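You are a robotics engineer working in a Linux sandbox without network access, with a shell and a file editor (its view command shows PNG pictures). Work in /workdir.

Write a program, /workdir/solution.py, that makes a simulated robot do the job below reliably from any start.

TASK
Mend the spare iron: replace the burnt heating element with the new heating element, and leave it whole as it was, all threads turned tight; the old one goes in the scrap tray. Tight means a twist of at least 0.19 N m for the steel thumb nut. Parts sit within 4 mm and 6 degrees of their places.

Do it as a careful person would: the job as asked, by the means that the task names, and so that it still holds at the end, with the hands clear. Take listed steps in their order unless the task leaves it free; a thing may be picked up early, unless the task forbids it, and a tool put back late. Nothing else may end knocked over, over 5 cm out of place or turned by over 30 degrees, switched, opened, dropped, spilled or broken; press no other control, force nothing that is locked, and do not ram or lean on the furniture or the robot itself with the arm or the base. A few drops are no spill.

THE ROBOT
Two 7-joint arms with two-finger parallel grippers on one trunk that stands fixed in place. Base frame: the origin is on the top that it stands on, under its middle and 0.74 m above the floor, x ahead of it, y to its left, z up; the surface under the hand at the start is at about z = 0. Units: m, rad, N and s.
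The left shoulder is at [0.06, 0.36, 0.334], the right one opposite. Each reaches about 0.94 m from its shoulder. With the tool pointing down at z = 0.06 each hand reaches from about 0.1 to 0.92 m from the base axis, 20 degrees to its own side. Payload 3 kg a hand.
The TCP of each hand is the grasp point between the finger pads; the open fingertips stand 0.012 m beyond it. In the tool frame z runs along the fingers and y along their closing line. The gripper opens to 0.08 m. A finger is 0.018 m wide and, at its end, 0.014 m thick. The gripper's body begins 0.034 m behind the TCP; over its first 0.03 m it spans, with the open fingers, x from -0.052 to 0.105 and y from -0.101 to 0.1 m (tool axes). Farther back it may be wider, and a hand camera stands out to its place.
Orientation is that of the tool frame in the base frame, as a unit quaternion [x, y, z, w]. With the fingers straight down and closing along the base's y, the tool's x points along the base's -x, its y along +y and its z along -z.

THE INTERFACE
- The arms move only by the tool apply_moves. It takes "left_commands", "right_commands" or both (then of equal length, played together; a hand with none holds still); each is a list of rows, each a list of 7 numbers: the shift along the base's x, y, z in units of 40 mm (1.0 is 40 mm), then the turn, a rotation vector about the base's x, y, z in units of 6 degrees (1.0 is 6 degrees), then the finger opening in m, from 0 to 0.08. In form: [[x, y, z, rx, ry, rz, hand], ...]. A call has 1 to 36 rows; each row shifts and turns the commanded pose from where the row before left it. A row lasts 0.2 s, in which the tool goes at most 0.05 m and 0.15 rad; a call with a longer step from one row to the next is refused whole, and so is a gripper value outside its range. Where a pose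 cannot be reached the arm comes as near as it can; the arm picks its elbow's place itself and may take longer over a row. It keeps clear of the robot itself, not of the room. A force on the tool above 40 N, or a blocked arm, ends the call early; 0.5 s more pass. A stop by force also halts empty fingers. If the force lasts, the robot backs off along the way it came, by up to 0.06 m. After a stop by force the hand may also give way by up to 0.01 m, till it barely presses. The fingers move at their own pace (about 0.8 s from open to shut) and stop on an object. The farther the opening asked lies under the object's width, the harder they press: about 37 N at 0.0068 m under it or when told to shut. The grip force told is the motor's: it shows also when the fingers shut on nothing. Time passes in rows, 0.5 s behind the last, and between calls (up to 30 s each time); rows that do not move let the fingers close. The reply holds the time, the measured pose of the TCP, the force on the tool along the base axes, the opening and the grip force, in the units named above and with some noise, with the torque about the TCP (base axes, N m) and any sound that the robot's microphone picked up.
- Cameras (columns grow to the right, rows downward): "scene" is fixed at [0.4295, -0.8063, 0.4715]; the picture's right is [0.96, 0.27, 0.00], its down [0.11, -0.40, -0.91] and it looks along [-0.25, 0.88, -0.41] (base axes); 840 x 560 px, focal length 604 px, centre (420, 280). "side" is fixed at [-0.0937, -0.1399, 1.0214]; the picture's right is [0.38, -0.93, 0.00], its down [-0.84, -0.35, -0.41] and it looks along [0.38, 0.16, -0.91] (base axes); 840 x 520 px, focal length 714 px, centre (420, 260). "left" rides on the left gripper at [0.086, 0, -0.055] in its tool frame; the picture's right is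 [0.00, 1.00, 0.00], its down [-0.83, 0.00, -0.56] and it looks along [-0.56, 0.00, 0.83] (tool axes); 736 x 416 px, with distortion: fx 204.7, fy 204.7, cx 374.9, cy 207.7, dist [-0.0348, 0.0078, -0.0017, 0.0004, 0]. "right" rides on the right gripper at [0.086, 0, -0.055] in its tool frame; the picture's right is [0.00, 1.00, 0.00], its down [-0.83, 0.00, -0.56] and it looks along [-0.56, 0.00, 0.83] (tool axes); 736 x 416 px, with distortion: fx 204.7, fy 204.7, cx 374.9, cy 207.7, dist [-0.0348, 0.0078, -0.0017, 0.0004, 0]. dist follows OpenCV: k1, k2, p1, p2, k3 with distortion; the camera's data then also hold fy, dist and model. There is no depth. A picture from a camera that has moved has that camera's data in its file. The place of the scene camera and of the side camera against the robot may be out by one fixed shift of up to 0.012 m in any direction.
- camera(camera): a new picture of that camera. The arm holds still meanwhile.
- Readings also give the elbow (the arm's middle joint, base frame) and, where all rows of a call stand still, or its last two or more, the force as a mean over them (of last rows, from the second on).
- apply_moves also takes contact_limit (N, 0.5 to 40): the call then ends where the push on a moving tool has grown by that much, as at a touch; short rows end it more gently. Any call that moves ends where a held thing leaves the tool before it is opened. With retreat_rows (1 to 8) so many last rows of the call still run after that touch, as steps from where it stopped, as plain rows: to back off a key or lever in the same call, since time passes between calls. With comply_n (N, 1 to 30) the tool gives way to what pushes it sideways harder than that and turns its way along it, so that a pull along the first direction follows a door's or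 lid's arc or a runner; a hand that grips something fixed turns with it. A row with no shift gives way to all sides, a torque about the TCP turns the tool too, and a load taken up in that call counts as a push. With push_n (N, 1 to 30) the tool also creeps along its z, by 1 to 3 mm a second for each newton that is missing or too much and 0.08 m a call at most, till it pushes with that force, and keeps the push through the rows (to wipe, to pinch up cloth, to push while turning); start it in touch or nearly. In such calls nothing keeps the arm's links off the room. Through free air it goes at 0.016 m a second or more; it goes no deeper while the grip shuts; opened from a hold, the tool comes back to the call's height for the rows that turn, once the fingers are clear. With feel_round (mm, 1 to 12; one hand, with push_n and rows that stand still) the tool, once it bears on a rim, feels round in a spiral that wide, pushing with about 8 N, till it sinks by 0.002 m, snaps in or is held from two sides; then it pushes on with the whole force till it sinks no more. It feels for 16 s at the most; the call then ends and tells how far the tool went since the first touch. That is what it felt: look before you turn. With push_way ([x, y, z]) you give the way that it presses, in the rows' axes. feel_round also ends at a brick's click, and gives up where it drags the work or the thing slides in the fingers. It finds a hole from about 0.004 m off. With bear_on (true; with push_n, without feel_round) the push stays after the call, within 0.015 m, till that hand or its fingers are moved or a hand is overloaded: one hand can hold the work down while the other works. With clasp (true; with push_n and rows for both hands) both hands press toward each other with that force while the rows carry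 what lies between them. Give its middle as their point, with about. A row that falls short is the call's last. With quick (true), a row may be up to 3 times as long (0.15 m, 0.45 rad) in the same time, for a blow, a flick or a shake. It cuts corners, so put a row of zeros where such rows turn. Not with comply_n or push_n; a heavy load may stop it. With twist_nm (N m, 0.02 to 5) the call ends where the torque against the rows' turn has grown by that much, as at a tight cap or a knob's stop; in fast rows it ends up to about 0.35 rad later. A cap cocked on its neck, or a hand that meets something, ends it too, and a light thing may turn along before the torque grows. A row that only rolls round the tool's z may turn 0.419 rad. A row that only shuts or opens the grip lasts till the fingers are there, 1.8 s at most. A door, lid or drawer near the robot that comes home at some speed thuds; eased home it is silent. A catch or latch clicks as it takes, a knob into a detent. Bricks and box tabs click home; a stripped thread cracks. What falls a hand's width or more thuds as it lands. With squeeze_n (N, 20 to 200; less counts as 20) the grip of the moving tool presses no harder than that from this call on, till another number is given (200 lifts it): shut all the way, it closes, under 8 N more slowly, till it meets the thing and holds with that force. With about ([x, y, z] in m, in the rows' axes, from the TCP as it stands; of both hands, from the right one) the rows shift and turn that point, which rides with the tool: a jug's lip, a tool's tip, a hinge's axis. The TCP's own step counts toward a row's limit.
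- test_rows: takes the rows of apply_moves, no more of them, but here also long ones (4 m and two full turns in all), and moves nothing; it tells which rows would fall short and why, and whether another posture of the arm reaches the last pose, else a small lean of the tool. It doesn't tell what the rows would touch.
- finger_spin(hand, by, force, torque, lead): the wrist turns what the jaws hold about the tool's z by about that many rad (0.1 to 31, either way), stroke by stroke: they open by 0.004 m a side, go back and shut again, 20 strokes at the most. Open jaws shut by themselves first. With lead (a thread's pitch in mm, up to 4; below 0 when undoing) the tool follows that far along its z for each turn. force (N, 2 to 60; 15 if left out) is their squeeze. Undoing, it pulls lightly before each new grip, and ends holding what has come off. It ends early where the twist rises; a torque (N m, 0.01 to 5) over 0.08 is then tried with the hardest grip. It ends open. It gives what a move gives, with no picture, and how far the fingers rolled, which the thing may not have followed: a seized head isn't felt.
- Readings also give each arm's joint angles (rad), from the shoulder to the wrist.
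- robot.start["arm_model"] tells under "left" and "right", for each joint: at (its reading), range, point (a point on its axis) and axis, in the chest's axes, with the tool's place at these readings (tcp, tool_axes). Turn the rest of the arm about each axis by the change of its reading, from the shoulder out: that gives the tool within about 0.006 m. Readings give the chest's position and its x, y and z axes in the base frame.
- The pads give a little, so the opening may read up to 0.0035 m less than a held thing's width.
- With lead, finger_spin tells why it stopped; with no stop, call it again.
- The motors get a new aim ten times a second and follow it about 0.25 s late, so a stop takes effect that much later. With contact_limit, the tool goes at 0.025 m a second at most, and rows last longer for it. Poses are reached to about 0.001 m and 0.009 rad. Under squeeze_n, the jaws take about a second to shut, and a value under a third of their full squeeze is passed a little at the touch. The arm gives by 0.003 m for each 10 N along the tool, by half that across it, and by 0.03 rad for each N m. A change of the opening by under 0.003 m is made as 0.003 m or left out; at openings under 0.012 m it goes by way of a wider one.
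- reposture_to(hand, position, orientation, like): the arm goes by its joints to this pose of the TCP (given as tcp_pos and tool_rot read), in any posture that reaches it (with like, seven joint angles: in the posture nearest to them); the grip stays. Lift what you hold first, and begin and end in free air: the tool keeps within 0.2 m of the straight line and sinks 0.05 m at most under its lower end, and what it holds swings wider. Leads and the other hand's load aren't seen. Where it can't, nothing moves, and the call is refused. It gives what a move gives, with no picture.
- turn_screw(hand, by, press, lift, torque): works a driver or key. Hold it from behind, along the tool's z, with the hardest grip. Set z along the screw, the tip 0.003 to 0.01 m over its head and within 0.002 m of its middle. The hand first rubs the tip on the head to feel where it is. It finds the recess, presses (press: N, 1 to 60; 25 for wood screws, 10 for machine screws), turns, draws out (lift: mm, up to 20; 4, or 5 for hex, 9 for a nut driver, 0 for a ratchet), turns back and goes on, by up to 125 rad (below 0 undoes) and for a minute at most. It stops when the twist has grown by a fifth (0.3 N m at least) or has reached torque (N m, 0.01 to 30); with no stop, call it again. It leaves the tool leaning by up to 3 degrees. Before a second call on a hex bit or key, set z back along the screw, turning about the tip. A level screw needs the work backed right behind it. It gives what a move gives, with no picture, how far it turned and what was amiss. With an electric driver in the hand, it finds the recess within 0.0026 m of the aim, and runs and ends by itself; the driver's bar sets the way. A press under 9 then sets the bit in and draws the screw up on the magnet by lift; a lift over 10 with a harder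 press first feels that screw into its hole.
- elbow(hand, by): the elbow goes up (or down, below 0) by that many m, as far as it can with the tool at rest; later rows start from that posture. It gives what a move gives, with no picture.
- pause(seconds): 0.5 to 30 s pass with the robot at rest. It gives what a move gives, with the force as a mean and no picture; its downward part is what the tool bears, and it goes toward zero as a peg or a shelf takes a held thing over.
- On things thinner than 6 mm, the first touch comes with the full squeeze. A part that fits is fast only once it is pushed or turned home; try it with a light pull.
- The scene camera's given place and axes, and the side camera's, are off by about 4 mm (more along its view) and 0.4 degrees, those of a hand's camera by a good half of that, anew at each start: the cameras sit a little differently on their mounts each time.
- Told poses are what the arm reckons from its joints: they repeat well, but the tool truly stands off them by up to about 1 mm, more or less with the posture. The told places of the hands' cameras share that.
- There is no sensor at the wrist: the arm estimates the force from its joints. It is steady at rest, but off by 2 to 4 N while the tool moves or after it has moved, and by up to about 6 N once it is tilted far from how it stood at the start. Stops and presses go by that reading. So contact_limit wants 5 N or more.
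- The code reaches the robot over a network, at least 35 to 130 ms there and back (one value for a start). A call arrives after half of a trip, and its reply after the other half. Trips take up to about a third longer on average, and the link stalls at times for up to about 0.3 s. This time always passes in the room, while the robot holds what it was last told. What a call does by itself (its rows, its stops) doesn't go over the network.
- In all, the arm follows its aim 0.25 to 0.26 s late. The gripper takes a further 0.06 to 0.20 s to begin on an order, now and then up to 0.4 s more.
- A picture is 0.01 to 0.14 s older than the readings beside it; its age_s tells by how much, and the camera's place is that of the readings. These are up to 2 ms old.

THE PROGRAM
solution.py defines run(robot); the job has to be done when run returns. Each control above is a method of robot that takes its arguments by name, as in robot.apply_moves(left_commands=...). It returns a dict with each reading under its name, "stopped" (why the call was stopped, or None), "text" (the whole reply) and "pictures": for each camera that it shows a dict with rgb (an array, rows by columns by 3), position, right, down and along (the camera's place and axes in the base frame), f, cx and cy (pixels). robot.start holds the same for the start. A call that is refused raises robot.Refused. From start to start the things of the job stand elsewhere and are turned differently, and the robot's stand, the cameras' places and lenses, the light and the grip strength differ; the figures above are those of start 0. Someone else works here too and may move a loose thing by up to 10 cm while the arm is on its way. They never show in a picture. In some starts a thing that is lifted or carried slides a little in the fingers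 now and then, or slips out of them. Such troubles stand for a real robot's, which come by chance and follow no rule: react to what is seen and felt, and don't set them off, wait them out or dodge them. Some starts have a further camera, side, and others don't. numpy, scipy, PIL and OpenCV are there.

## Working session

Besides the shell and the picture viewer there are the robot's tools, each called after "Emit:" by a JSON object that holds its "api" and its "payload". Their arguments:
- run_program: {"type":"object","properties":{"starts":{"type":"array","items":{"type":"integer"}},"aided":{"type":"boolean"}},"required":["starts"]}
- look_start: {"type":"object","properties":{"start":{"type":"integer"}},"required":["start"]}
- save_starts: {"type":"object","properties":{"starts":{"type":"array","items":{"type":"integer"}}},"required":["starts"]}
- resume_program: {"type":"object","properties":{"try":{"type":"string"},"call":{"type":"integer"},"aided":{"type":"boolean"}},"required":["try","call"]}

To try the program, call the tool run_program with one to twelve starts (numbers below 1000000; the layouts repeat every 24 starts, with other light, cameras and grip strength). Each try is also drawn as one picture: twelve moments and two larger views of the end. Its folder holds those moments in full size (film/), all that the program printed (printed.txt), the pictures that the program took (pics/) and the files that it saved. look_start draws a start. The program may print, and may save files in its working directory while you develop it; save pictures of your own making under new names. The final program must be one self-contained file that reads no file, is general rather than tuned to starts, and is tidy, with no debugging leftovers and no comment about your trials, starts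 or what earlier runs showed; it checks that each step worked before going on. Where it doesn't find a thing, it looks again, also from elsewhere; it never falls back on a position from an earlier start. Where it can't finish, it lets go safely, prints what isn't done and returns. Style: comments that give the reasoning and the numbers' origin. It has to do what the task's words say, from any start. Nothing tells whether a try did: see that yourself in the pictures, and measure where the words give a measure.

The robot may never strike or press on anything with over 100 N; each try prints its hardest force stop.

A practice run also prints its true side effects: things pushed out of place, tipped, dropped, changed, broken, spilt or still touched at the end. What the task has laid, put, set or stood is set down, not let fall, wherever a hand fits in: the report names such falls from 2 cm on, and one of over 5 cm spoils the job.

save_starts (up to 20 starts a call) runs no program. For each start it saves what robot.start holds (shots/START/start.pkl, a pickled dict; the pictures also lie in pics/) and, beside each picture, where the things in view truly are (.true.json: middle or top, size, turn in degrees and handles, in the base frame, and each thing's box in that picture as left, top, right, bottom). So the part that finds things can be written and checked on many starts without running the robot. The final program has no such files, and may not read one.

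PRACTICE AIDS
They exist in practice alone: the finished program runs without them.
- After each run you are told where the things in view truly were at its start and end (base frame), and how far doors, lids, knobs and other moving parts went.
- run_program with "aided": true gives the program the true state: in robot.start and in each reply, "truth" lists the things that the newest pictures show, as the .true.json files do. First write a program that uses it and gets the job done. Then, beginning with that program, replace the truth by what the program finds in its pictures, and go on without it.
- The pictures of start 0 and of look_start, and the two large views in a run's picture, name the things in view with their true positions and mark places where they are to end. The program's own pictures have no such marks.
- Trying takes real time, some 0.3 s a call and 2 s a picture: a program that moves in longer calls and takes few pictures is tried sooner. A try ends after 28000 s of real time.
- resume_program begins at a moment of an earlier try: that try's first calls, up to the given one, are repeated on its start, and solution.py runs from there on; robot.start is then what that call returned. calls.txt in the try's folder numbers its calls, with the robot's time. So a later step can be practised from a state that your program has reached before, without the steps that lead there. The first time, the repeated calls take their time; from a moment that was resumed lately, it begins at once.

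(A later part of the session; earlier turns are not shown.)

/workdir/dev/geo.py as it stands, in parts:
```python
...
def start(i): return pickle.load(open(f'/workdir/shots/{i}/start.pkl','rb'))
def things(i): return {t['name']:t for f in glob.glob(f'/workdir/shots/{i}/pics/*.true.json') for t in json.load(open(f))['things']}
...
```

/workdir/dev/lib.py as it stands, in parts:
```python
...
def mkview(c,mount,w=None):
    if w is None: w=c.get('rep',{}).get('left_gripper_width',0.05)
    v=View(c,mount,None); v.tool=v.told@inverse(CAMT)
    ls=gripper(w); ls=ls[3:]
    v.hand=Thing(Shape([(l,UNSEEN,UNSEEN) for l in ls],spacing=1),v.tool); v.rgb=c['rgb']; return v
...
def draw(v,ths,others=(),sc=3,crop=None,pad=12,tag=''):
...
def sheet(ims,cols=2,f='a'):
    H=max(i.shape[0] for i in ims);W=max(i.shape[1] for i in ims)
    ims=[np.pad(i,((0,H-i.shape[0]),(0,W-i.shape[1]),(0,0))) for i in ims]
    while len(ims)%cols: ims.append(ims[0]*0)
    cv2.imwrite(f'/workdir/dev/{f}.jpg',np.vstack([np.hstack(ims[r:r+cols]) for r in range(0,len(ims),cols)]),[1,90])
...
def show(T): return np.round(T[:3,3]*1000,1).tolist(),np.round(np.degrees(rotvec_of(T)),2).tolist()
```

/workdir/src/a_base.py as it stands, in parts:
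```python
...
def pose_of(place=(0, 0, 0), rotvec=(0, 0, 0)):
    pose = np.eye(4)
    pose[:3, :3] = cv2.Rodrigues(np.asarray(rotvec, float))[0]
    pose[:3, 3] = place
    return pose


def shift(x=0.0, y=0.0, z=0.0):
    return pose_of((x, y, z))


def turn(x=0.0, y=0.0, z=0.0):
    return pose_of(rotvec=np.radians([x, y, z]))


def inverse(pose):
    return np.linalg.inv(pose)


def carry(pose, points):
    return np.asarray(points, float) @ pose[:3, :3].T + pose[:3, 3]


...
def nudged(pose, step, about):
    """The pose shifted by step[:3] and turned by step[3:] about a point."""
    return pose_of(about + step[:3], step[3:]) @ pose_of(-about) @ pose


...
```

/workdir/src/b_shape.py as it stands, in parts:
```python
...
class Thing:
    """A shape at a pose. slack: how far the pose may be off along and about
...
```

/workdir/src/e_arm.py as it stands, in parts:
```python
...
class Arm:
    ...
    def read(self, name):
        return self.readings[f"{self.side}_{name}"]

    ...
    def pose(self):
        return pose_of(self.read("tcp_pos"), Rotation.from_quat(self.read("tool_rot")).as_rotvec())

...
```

```bash
cd /workdir && python3 - <<'E'
import re
s=open('src/d_see.py').read()
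i=s.index('def search(')
s=s[:i]+'''def spun(thing, most=180):
    """Copies of a thing turned about the upright, so finely that its ends
    move by 9 mm from one to the next; the thing as it is comes first."""
    step = 0.009 / thing.shape.radius
    count = int(np.radians(most) / step)
    return [Thing(thing.shape, nudged(thing.pose, np.r_[0, 0, 0, k * step * UP], thing.middle), thing.slack)
            for k in sorted(range(-count, count + 1), key=abs)]


def search(views, guesses, span, others=(), plane=np.eye(3)[:2], tries=5):
    """The best fit among the guesses (things), each tried at all places
    within span in a plane. The first guess is also fitted as it stands."""
    first = guesses[0]
    step = np.clip(min(span / 8, first.shape.radius / 6), 0.001, 0.007)
    steps = np.arange(-int(span / step), int(span / step) + 1) * step
    grid = np.stack(np.meshgrid(steps, steps), axis=-1).reshape(-1, 2)
    offsets = grid[np.linalg.norm(grid, axis=1) <= span] @ plane
    scores = 0
    for view in views:
        blur = np.clip(0.6 * step * view.focal[0] / np.linalg.norm(first.middle - view.pose[:3, 3]), 1, 5)
        scores = scores + np.array([view.agreement(guess, offsets, round(2 * blur) / 2) for guess in guesses])
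    best = np.unravel_index(np.argsort(-scores, axis=None)[:400], scores.shape)
    found, places = [], []
    for guess, offset in [(first, np.zeros(3))] + [(guesses[g], offsets[o]) for g, o in zip(*best)]:
        thing = Thing(guess.shape, pose_of(offset) @ guess.pose, guess.slack, guess.pivot)
        place = carry(thing.pose, thing.shape.probes)
        if all(np.linalg.norm(place - other, axis=1).max() > 0.12 * thing.shape.radius + 0.002 for other in places):
            fit(views, [thing], others)
            found.append(thing)
            places.append(place)
            if len(found) > tries:
                break
    # A fit that is half out of view matches more easily, so it counts for less.
    return max(found, key=lambda thing: thing.match * thing.seen ** 0.3)
'''
i=s.index('def patch(');j=s.index('def spun(')
s=s[:i]+s[j:]
open('src/d_see.py','w').write(s)
E
cat > dev/t8.py <<'E'
from lib import *
import time
T=lambda t:pose_of((*t['centre'][:2],0))@turn(z=t['yaw']+90)
ims=[]
for i in range(24):
    s=start(i);th=things(i)
    vs=[mkview(s['pictures'][h],np.zeros(6),0.08) for h in('left','right')]
    t=time.time()
    g=Thing(LEAFLET,shift(0.55,-0.07),FLAT)
    f=search(vs,spun(g,12),0.22)
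    e=inverse(T(th['spare iron leaflet']))@f.pose
    print(i,round(time.time()-t,1),round(f.match,2),round(f.seen),show(e))
E
cd dev && python3 t8.py
```

```text
0 1.4 0.45 1331 ([0.3, 2.0, 0.1], [-0.16, -0.05, -0.79])
1 1.3 0.51 1247 ([0.5, 2.1, 0.0], [-0.13, -0.02, 0.33])
2 1.2 0.62 1326 ([-1.0, 3.8, 0.6], [0.16, 0.07, -0.0])
3 1.4 0.6 1339 ([-5.6, 0.6, 0.1], [0.06, -0.05, 0.02])
4 1.3 0.47 1354 ([0.3, -2.8, -0.4], [0.04, -0.13, -0.04])
5 1.3 0.44 1259 ([1.8, 1.3, 0.0], [-0.14, -0.03, -0.33])
6 1.4 0.44 1191 ([3.1, 0.5, -0.4], [0.07, -0.17, 0.11])
7 1.3 0.52 1189 ([-2.3, 0.3, 0.1], [0.03, -0.09, -0.2])
8 1.3 0.37 1255 ([3.8, 1.8, 0.2], [-0.13, -0.06, -0.3])
9 1.2 0.63 1346 ([-0.1, -1.8, -0.6], [-0.19, -0.18, 0.17])
10 1.4 0.43 1345 ([-7.9, -1.4, -0.4], [-0.16, -0.09, 0.15])
11 1.2 0.49 1166 ([-1.1, 3.1, -0.4], [0.06, -0.13, -0.38])
12 1.3 0.61 1333 ([0.9, -0.7, -0.4], [0.03, -0.22, -0.49])
13 1.2 0.63 1348 ([-0.7, 0.8, -0.3], [0.02, -0.12, -0.32])
14 1.3 0.64 1312 ([-1.7, 0.6, -0.4], [0.25, -0.07, 0.42])
15 1.4 0.4 1300 ([-0.1, -1.0, 0.0], [0.01, 0.0, 0.2])
16 1.4 0.35 1187 ([-6.1, -116.6, 0.2], [0.05, 0.06, 0.48])
17 1.4 0.6 1259 ([-2.7, -1.7, 0.0], [-0.05, -0.03, -0.14])
18 1.4 0.33 1309 ([12.9, -0.5, 0.1], [0.02, -0.03, 2.95])
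19 1.2 0.73 1357 ([-0.5, 0.2, 0.3], [0.05, 0.16, -0.32])
20 1.1 0.7 1338 ([-0.9, -0.8, 0.8], [-0.09, 0.11, -0.77])
21 1.1 0.68 1326 ([0.1, 1.5, -0.8], [0.23, -0.13, 0.77])
22 1.0 0.55 1288 ([-3.0, -1.4, 0.3], [-0.06, 0.07, 0.01])
23 1.1 0.68 1263 ([1.4, -0.4, 0.3], [-0.13, 0.08, -0.38])
```

```bash
cd /workdir/dev && cat > t9.py <<'E'
from lib import *
T=lambda t:pose_of((*t['centre'][:2],0))@turn(z=t['yaw']+90)
ims=[]
for i in (16,18,8):
    s=start(i);th=things(i)
    for h in('left','right'):
        v=mkview(s['pictures'][h],np.zeros(6),0.08)
        ims.append(draw(v,[Thing(LEAFLET,T(th['spare iron leaflet']))],sc=1,crop=(0,0,736,416),tag=i))
sheet(ims,2)
E
python3 t9.py
```

```text
(no output)
```

View /workdir/dev/a.jpg

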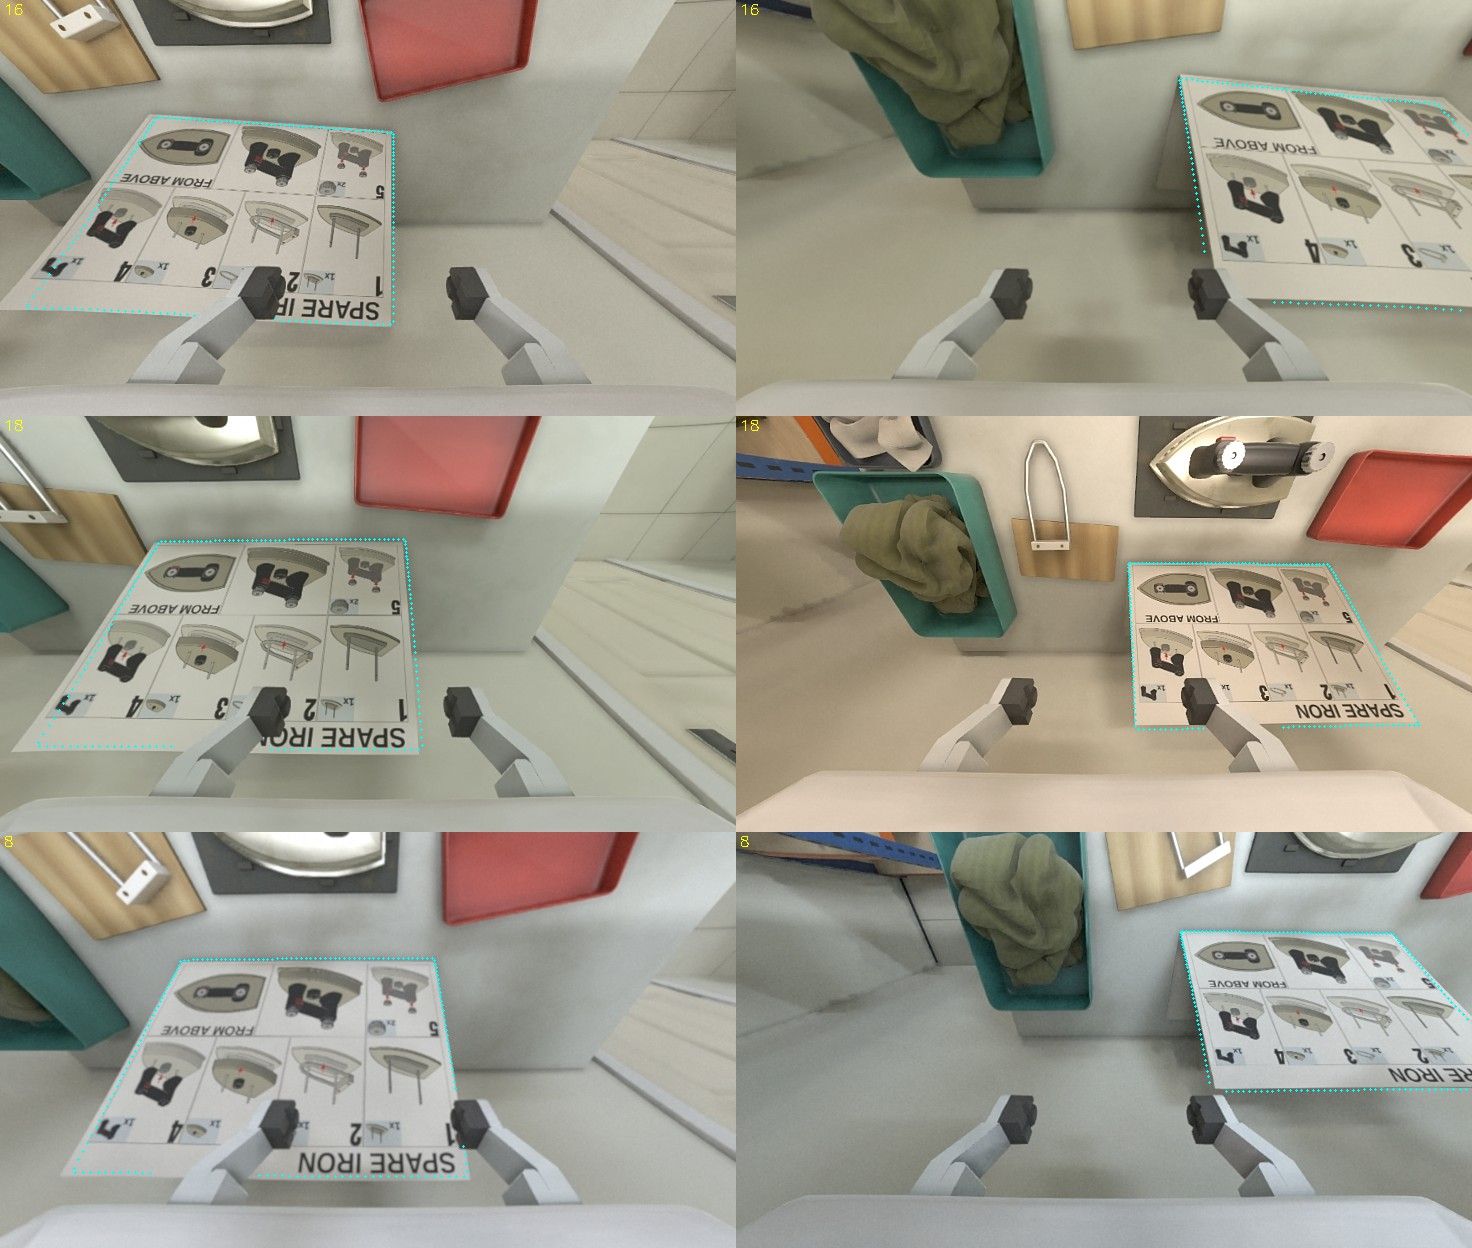

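```bash
cd /workdir/dev && python3 - <<'E'
from geo import *
for i in range(0,28):
    s=start(i)
    for h in('left','right'):
        c=s['pictures'][h];print(i,h,c['rgb'].shape,{k:(np.round(v,4).tolist() if k not in('model',) else v) for k,v in c.items() if k not in('rgb','position','right','down','along')},things(i)['spare iron leaflet']['size'] if h=='left' else '')
E
```

```text
0 left (416, 736, 3) {'f': 204.7, 'cx': 374.9, 'cy': 207.7, 'fy': 204.7, 'dist': [-0.0348, 0.0078, -0.0017, 0.0004, 0.0], 'model': 'radial', 'age_s': 0.054} [0.42, 0.193, 0.265]
0 right (416, 736, 3) {'f': 204.7, 'cx': 374.9, 'cy': 207.7, 'fy': 204.7, 'dist': [-0.0348, 0.0078, -0.0017, 0.0004, 0.0], 'model': 'radial', 'age_s': 0.047} 
1 left (416, 736, 3) {'f': 204.7, 'cx': 374.9, 'cy': 207.7, 'fy': 204.7, 'dist': [-0.0348, 0.0078, -0.0017, 0.0004, 0.0], 'model': 'radial', 'age_s': 0.084} [0.42, 0.193, 0.265]
1 right (416, 736, 3) {'f': 204.7, 'cx': 374.9, 'cy': 207.7, 'fy': 204.7, 'dist': [-0.0348, 0.0078, -0.0017, 0.0004, 0.0], 'model': 'radial', 'age_s': 0.102} 
2 left (416, 736, 3) {'f': 204.7, 'cx': 374.9, 'cy': 207.7, 'fy': 204.7, 'dist': [-0.0348, 0.0078, -0.0017, 0.0004, 0.0], 'model': 'radial', 'age_s': 0.106} [0.42, 0.193, 0.265]
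2 right (416, 736, 3) {'f': 204.7, 'cx': 374.9, 'cy': 207.7, 'fy': 204.7, 'dist': [-0.0348, 0.0078, -0.0017, 0.0004, 0.0], 'model': 'radial', 'age_s': 0.12} 
3 left (416, 736, 3) {'f': 204.7, 'cx': 374.9, 'cy': 207.7, 'fy': 204.7, 'dist': [-0.0348, 0.0078, -0.0017, 0.0004, 0.0], 'model': 'radial', 'age_s': 0.039} [0.42, 0.193, 0.265]
3 right (416, 736, 3) {'f': 204.7, 'cx': 374.9, 'cy': 207.7, 'fy': 204.7, 'dist': [-0.0348, 0.0078, -0.0017, 0.0004, 0.0], 'model': 'radial', 'age_s': 0.037} 
4 left (416, 736, 3) {'f': 204.7, 'cx': 374.9, 'cy': 207.7, 'fy': 204.7, 'dist': [-0.0348, 0.0078, -0.0017, 0.0004, 0.0], 'model': 'radial', 'age_s': 0.133} [0.42, 0.193, 0.265]
4 right (416, 736, 3) {'f': 204.7, 'cx': 374.9, 'cy': 207.7, 'fy': 204.7, 'dist': [-0.0348, 0.0078, -0.0017, 0.0004, 0.0], 'model': 'radial', 'age_s': 0.127} 
5 left (416, 736, 3) {'f': 204.7, 'cx': 374.9, 'cy': 207.7, 'fy': 204.7, 'dist': [-0.0348, 0.0078, -0.0017, 0.0004, 0.0], 'model': 'radial', 'age_s': 0.095} [0.42, 0.193, 0.265]
5 right (416, 736, 3) {'f': 204.7, 'cx': 374.9, 'cy': 207.7, 'fy': 204.7, 'dist': [-0.0348, 0.0078, -0.0017, 0.0004, 0.0], 'model': 'radial', 'age_s': 0.078} 
6 left (416, 736, 3) {'f': 204.7, 'cx': 374.9, 'cy': 207.7, 'fy': 204.7, 'dist': [-0.0348, 0.0078, -0.0017, 0.0004, 0.0], 'model': 'radial', 'age_s': 0.023} [0.42, 0.193, 0.265]
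6 right (416, 736, 3) {'f': 204.7, 'cx': 374.9, 'cy': 207.7, 'fy': 204.7, 'dist': [-0.0348, 0.0078, -0.0017, 0.0004, 0.0], 'model': 'radial', 'age_s': 0.03} 
7 left (416, 736, 3) {'f': 204.7, 'cx': 374.9, 'cy': 207.7, 'fy': 204.7, 'dist': [-0.0348, 0.0078, -0.0017, 0.0004, 0.0], 'model': 'radial', 'age_s': 0.036} [0.42, 0.193, 0.265]
7 right (416, 736, 3) {'f': 204.7, 'cx': 374.9, 'cy': 207.7, 'fy': 204.7, 'dist': [-0.0348, 0.0078, -0.0017, 0.0004, 0.0], 'model': 'radial', 'age_s': 0.016} 
8 left (416, 736, 3) {'f': 204.7, 'cx': 374.9, 'cy': 207.7, 'fy': 204.7, 'dist': [-0.0348, 0.0078, -0.0017, 0.0004, 0.0], 'model': 'radial', 'age_s': 0.128} [0.42, 0.193, 0.265]
8 right (416, 736, 3) {'f': 204.7, 'cx': 374.9, 'cy': 207.7, 'fy': 204.7, 'dist': [-0.0348, 0.0078, -0.0017, 0.0004, 0.0], 'model': 'radial', 'age_s': 0.131} 
9 left (416, 736, 3) {'f': 204.7, 'cx': 374.9, 'cy': 207.7, 'fy': 204.7, 'dist': [-0.0348, 0.0078, -0.0017, 0.0004, 0.0], 'model': 'radial', 'age_s': 0.03} [0.42, 0.193, 0.265]
9 right (416, 736, 3) {'f': 204.7, 'cx': 374.9, 'cy': 207.7, 'fy': 204.7, 'dist': [-0.0348, 0.0078, -0.0017, 0.0004, 0.0], 'model': 'radial', 'age_s': 0.027} 
10 left (416, 736, 3) {'f': 204.7, 'cx': 374.9, 'cy': 207.7, 'fy': 204.7, 'dist': [-0.0348, 0.0078, -0.0017, 0.0004, 0.0], 'model': 'radial', 'age_s': 0.045} [0.42, 0.193, 0.265]
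10 right (416, 736, 3) {'f': 204.7, 'cx': 374.9, 'cy': 207.7, 'fy': 204.7, 'dist': [-0.0348, 0.0078, -0.0017, 0.0004, 0.0], 'model': 'radial', 'age_s': 0.047} 
11 left (416, 736, 3) {'f': 204.7, 'cx': 374.9, 'cy': 207.7, 'fy': 204.7, 'dist': [-0.0348, 0.0078, -0.0017, 0.0004, 0.0], 'model': 'radial', 'age_s': 0.08} [0.42, 0.193, 0.265]
11 right (416, 736, 3) {'f': 204.7, 'cx': 374.9, 'cy': 207.7, 'fy': 204.7, 'dist': [-0.0348, 0.0078, -0.0017, 0.0004, 0.0], 'model': 'radial', 'age_s': 0.093} 
12 left (416, 736, 3) {'f': 204.7, 'cx': 374.9, 'cy': 207.7, 'fy': 204.7, 'dist': [-0.0348, 0.0078, -0.0017, 0.0004, 0.0], 'model': 'radial', 'age_s': 0.029} [0.42, 0.193, 0.265]
12 right (416, 736, 3) {'f': 204.7, 'cx': 374.9, 'cy': 207.7, 'fy': 204.7, 'dist': [-0.0348, 0.0078, -0.0017, 0.0004, 0.0], 'model': 'radial', 'age_s': 0.037} 
13 left (416, 736, 3) {'f': 204.7, 'cx': 374.9, 'cy': 207.7, 'fy': 204.7, 'dist': [-0.0348, 0.0078, -0.0017, 0.0004, 0.0], 'model': 'radial', 'age_s': 0.018} [0.42, 0.193, 0.265]
13 right (416, 736, 3) {'f': 204.7, 'cx': 374.9, 'cy': 207.7, 'fy': 204.7, 'dist': [-0.0348, 0.0078, -0.0017, 0.0004, 0.0], 'model': 'radial', 'age_s': 0.033} 
14 left (416, 736, 3) {'f': 204.7, 'cx': 374.9, 'cy': 207.7, 'fy': 204.7, 'dist': [-0.0348, 0.0078, -0.0017, 0.0004, 0.0], 'model': 'radial', 'age_s': 0.022} [0.42, 0.193, 0.265]
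14 right (416, 736, 3) {'f': 204.7, 'cx': 374.9, 'cy': 207.7, 'fy': 204.7, 'dist': [-0.0348, 0.0078, -0.0017, 0.0004, 0.0], 'model': 'radial', 'age_s': 0.026} 
15 left (416, 736, 3) {'f': 204.7, 'cx': 374.9, 'cy': 207.7, 'fy': 204.7, 'dist': [-0.0348, 0.0078, -0.0017, 0.0004, 0.0], 'model': 'radial', 'age_s': 0.019} [0.42, 0.193, 0.265]
15 right (416, 736, 3) {'f': 204.7, 'cx': 374.9, 'cy': 207.7, 'fy': 204.7, 'dist': [-0.0348, 0.0078, -0.0017, 0.0004, 0.0], 'model': 'radial', 'age_s': 0.034} 
16 left (416, 736, 3) {'f': 204.7, 'cx': 374.9, 'cy': 207.7, 'fy': 204.7, 'dist': [-0.0348, 0.0078, -0.0017, 0.0004, 0.0], 'model': 'radial', 'age_s': 0.109} [0.42, 0.193, 0.265]
16 right (416, 736, 3) {'f': 204.7, 'cx': 374.9, 'cy': 207.7, 'fy': 204.7, 'dist': [-0.0348, 0.0078, -0.0017, 0.0004, 0.0], 'model': 'radial', 'age_s': 0.117} 
17 left (416, 736, 3) {'f': 204.7, 'cx': 374.9, 'cy': 207.7, 'fy': 204.7, 'dist': [-0.0348, 0.0078, -0.0017, 0.0004, 0.0], 'model': 'radial', 'age_s': 0.089} [0.42, 0.193, 0.265]
17 right (416, 736, 3) {'f': 204.7, 'cx': 374.9, 'cy': 207.7, 'fy': 204.7, 'dist': [-0.0348, 0.0078, -0.0017, 0.0004, 0.0], 'model': 'radial', 'age_s': 0.086} 
18 left (416, 736, 3) {'f': 204.7, 'cx': 374.9, 'cy': 207.7, 'fy': 204.7, 'dist': [-0.0348, 0.0078, -0.0017, 0.0004, 0.0], 'model': 'radial', 'age_s': 0.05} [0.42, 0.193, 0.265]
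18 right (416, 736, 3) {'f': 204.7, 'cx': 374.9, 'cy': 207.7, 'fy': 204.7, 'dist': [-0.0348, 0.0078, -0.0017, 0.0004, 0.0], 'model': 'radial', 'age_s': 0.024} 
19 left (416, 736, 3) {'f': 204.7, 'cx': 374.9, 'cy': 207.7, 'fy': 204.7, 'dist': [-0.0348, 0.0078, -0.0017, 0.0004, 0.0], 'model': 'radial', 'age_s': 0.094} [0.42, 0.193, 0.265]
19 right (416, 736, 3) {'f': 204.7, 'cx': 374.9, 'cy': 207.7, 'fy': 204.7, 'dist': [-0.0348, 0.0078, -0.0017, 0.0004, 0.0], 'model': 'radial', 'age_s': 0.092} 
20 left (416, 736, 3) {'f': 204.7, 'cx': 374.9, 'cy': 207.7, 'fy': 204.7, 'dist': [-0.0348, 0.0078, -0.0017, 0.0004, 0.0], 'model': 'radial', 'age_s': 0.031} [0.42, 0.193, 0.265]
20 right (416, 736, 3) {'f': 204.7, 'cx': 374.9, 'cy': 207.7, 'fy': 204.7, 'dist': [-0.0348, 0.0078, -0.0017, 0.0004, 0.0], 'model': 'radial', 'age_s': 0.044} 
21 left (416, 736, 3) {'f': 204.7, 'cx': 374.9, 'cy': 207.7, 'fy': 204.7, 'dist': [-0.0348, 0.0078, -0.0017, 0.0004, 0.0], 'model': 'radial', 'age_s': 0.018} [0.42, 0.193, 0.265]
21 right (416, 736, 3) {'f': 204.7, 'cx': 374.9, 'cy': 207.7, 'fy': 204.7, 'dist': [-0.0348, 0.0078, -0.0017, 0.0004, 0.0], 'model': 'radial', 'age_s': 0.015} 
22 left (416, 736, 3) {'f': 204.7, 'cx': 374.9, 'cy': 207.7, 'fy': 204.7, 'dist': [-0.0348, 0.0078, -0.0017, 0.0004, 0.0], 'model': 'radial', 'age_s': 0.055} [0.42, 0.193, 0.265]
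22 right (416, 736, 3) {'f': 204.7, 'cx': 374.9, 'cy': 207.7, 'fy': 204.7, 'dist': [-0.0348, 0.0078, -0.0017, 0.0004, 0.0], 'model': 'radial', 'age_s': 0.031} 
23 left (416, 736, 3) {'f': 204.7, 'cx': 374.9, 'cy': 207.7, 'fy': 204.7, 'dist': [-0.0348, 0.0078, -0.0017, 0.0004, 0.0], 'model': 'radial', 'age_s': 0.05} [0.42, 0.193, 0.265]
23 right (416, 736, 3) {'f': 204.7, 'cx': 374.9, 'cy': 207.7, 'fy': 204.7, 'dist': [-0.0348, 0.0078, -0.0017, 0.0004, 0.0], 'model': 'radial', 'age_s': 0.052} 
24 left (416, 736, 3) {'f': 204.7, 'cx': 374.9, 'cy': 207.7, 'fy': 204.7, 'dist': [-0.0348, 0.0078, -0.0017, 0.0004, 0.0], 'model': 'radial', 'age_s': 0.038} [0.42, 0.193, 0.265]
24 right (416, 736, 3) {'f': 204.7, 'cx': 374.9, 'cy': 207.7, 'fy': 204.7, 'dist': [-0.0348, 0.0078, -0.0017, 0.0004, 0.0], 'model': 'radial', 'age_s': 0.047} 
25 left (416, 736, 3) {'f': 204.7, 'cx': 374.9, 'cy': 207.7, 'fy': 204.7, 'dist': [-0.0348, 0.0078, -0.0017, 0.0004, 0.0], 'model': 'radial', 'age_s': 0.046} [0.42, 0.193, 0.265]
25 right (416, 736, 3) {'f': 204.7, 'cx': 374.9, 'cy': 207.7, 'fy': 204.7, 'dist': [-0.0348, 0.0078, -0.0017, 0.0004, 0.0], 'model': 'radial', 'age_s': 0.027} 
26 left (416, 736, 3) {'f': 204.7, 'cx': 374.9, 'cy': 207.7, 'fy': 204.7, 'dist': [-0.0348, 0.0078, -0.0017, 0.0004, 0.0], 'model': 'radial', 'age_s': 0.043} [0.42, 0.193, 0.265]
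26 right (416, 736, 3) {'f': 204.7, 'cx': 374.9, 'cy': 207.7, 'fy': 204.7, 'dist': [-0.0348, 0.0078, -0.0017, 0.0004, 0.0], 'model': 'radial', 'age_s': 0.02} 
27 left (416, 736, 3) {'f': 204.7, 'cx': 374.9, 'cy': 207.7, 'fy': 204.7, 'dist': [-0.0348, 0.0078, -0.0017, 0.0004, 0.0], 'model': 'radial', 'age_s': 0.039} [0.42, 0.193, 0.265]
27 right (416, 736, 3) {'f': 204.7, 'cx': 374.9, 'cy': 207.7, 'fy': 204.7, 'dist': [-0.0348, 0.0078, -0.0017, 0.0004, 0.0], 'model': 'radial', 'age_s': 0.049} 
```

```bash
cd /workdir/dev && cat > t9.py <<'E'
from lib import *
T=lambda t:pose_of((*t['centre'][:2],0))@turn(z=t['yaw']+90)
ims=[]
for i in (16,18,8,0,6,10):
    s=start(i);th=things(i);print(th['spare iron leaflet'])
    for h in('left','right'):
        v=mkview(s['pictures'][h],np.zeros(6),0.08)
        L=Thing(LEAFLET,T(th['spare iron leaflet']),np.r_[.001,.001,.0005,.001,.001,.005])
        fit([v],[L],reaches=(25,16,10,6,4,3,2,2),mount=True)
        print(i,h,round(L.match,2),np.round(v.mount[:3]*1000,1),np.round(np.degrees(v.mount[3:]),2))
        if i in(16,18,8): ims.append(draw(v,[L],sc=1,crop=(0,0,736,416),tag=i))
sheet(ims,2)
E
python3 t9.py
```

```text
{'name': 'spare iron leaflet', 'centre': [0.616, -0.045, 0.133], 'size': [0.42, 0.193, 0.265], 'yaw': -94.0, 'tilt': 0, 'foot_top_z': [0.0, 0.265], 'box': [-5, 111, 392, 326]}
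16 left 0.78 [1.5 0.7 4.8] [-0.    0.55 -0.22]
16 right 0.83 [-1.5  2.3  2. ] [-0.26 -0.24  0.29]
{'name': 'spare iron leaflet', 'centre': [0.594, 0.073, 0.133], 'size': [0.42, 0.193, 0.265], 'yaw': -90.0, 'tilt': 0, 'foot_top_z': [0.0, 0.265], 'box': [10, 125, 419, 338]}
18 left 0.84 [2.1 1.1 2.3] [ 0.91  0.54 -0.31]
18 right 0.78 [-0.8  1.8 -5.6] [-0.13  0.26 -0.13]
{'name': 'spare iron leaflet', 'centre': [0.5, -0.114, 0.133], 'size': [0.42, 0.193, 0.265], 'yaw': -90.0, 'tilt': 0, 'foot_top_z': [0.0, 0.265], 'box': [59, 128, 472, 348]}
8 left 0.78 [-1.4  1.5  1.4] [ 0.92  0.33 -0.25]
8 right 0.78 [-3.5  3.1 -3.8] [ 0.26 -0.1   0.18]
{'name': 'spare iron leaflet', 'centre': [0.516, -0.062, 0.133], 'size': [0.42, 0.193, 0.265], 'yaw': -89.0, 'tilt': 0, 'foot_top_z': [0.0, 0.265], 'box': [116, 134, 409, 298]}
0 left 0.78 [-2.3  0.4 -1.4] [ 0.26  0.08 -0.08]
0 right 0.78 [ 3.6  3.6 -1.2] [-0.05  0.03  0.04]
{'name': 'spare iron leaflet', 'centre': [0.605, -0.067, 0.133], 'size': [0.42, 0.193, 0.265], 'yaw': -90.0, 'tilt': 0, 'foot_top_z': [0.0, 0.265], 'box': [-6, 82, 342, 284]}
6 left 0.81 [ 0.5 -0.5 -1.3] [ 0.25 -0.15  0.08]
6 right 0.8 [ 2.1  1.3 -0.3] [-0.07  0.06 -0.11]
{'name': 'spare iron leaflet', 'centre': [0.535, -0.1, 0.133], 'size': [0.42, 0.193, 0.265], 'yaw': -90.0, 'tilt': 0, 'foot_top_z': [0.0, 0.265], 'box': [95, 144, 438, 336]}
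10 left 0.78 [-0.3 -1.1  4.5] [0.24 0.21 0.04]
10 right 0.75 [ 0.3  3.2 -2.1] [-0.11 -0.12  0.24]
```

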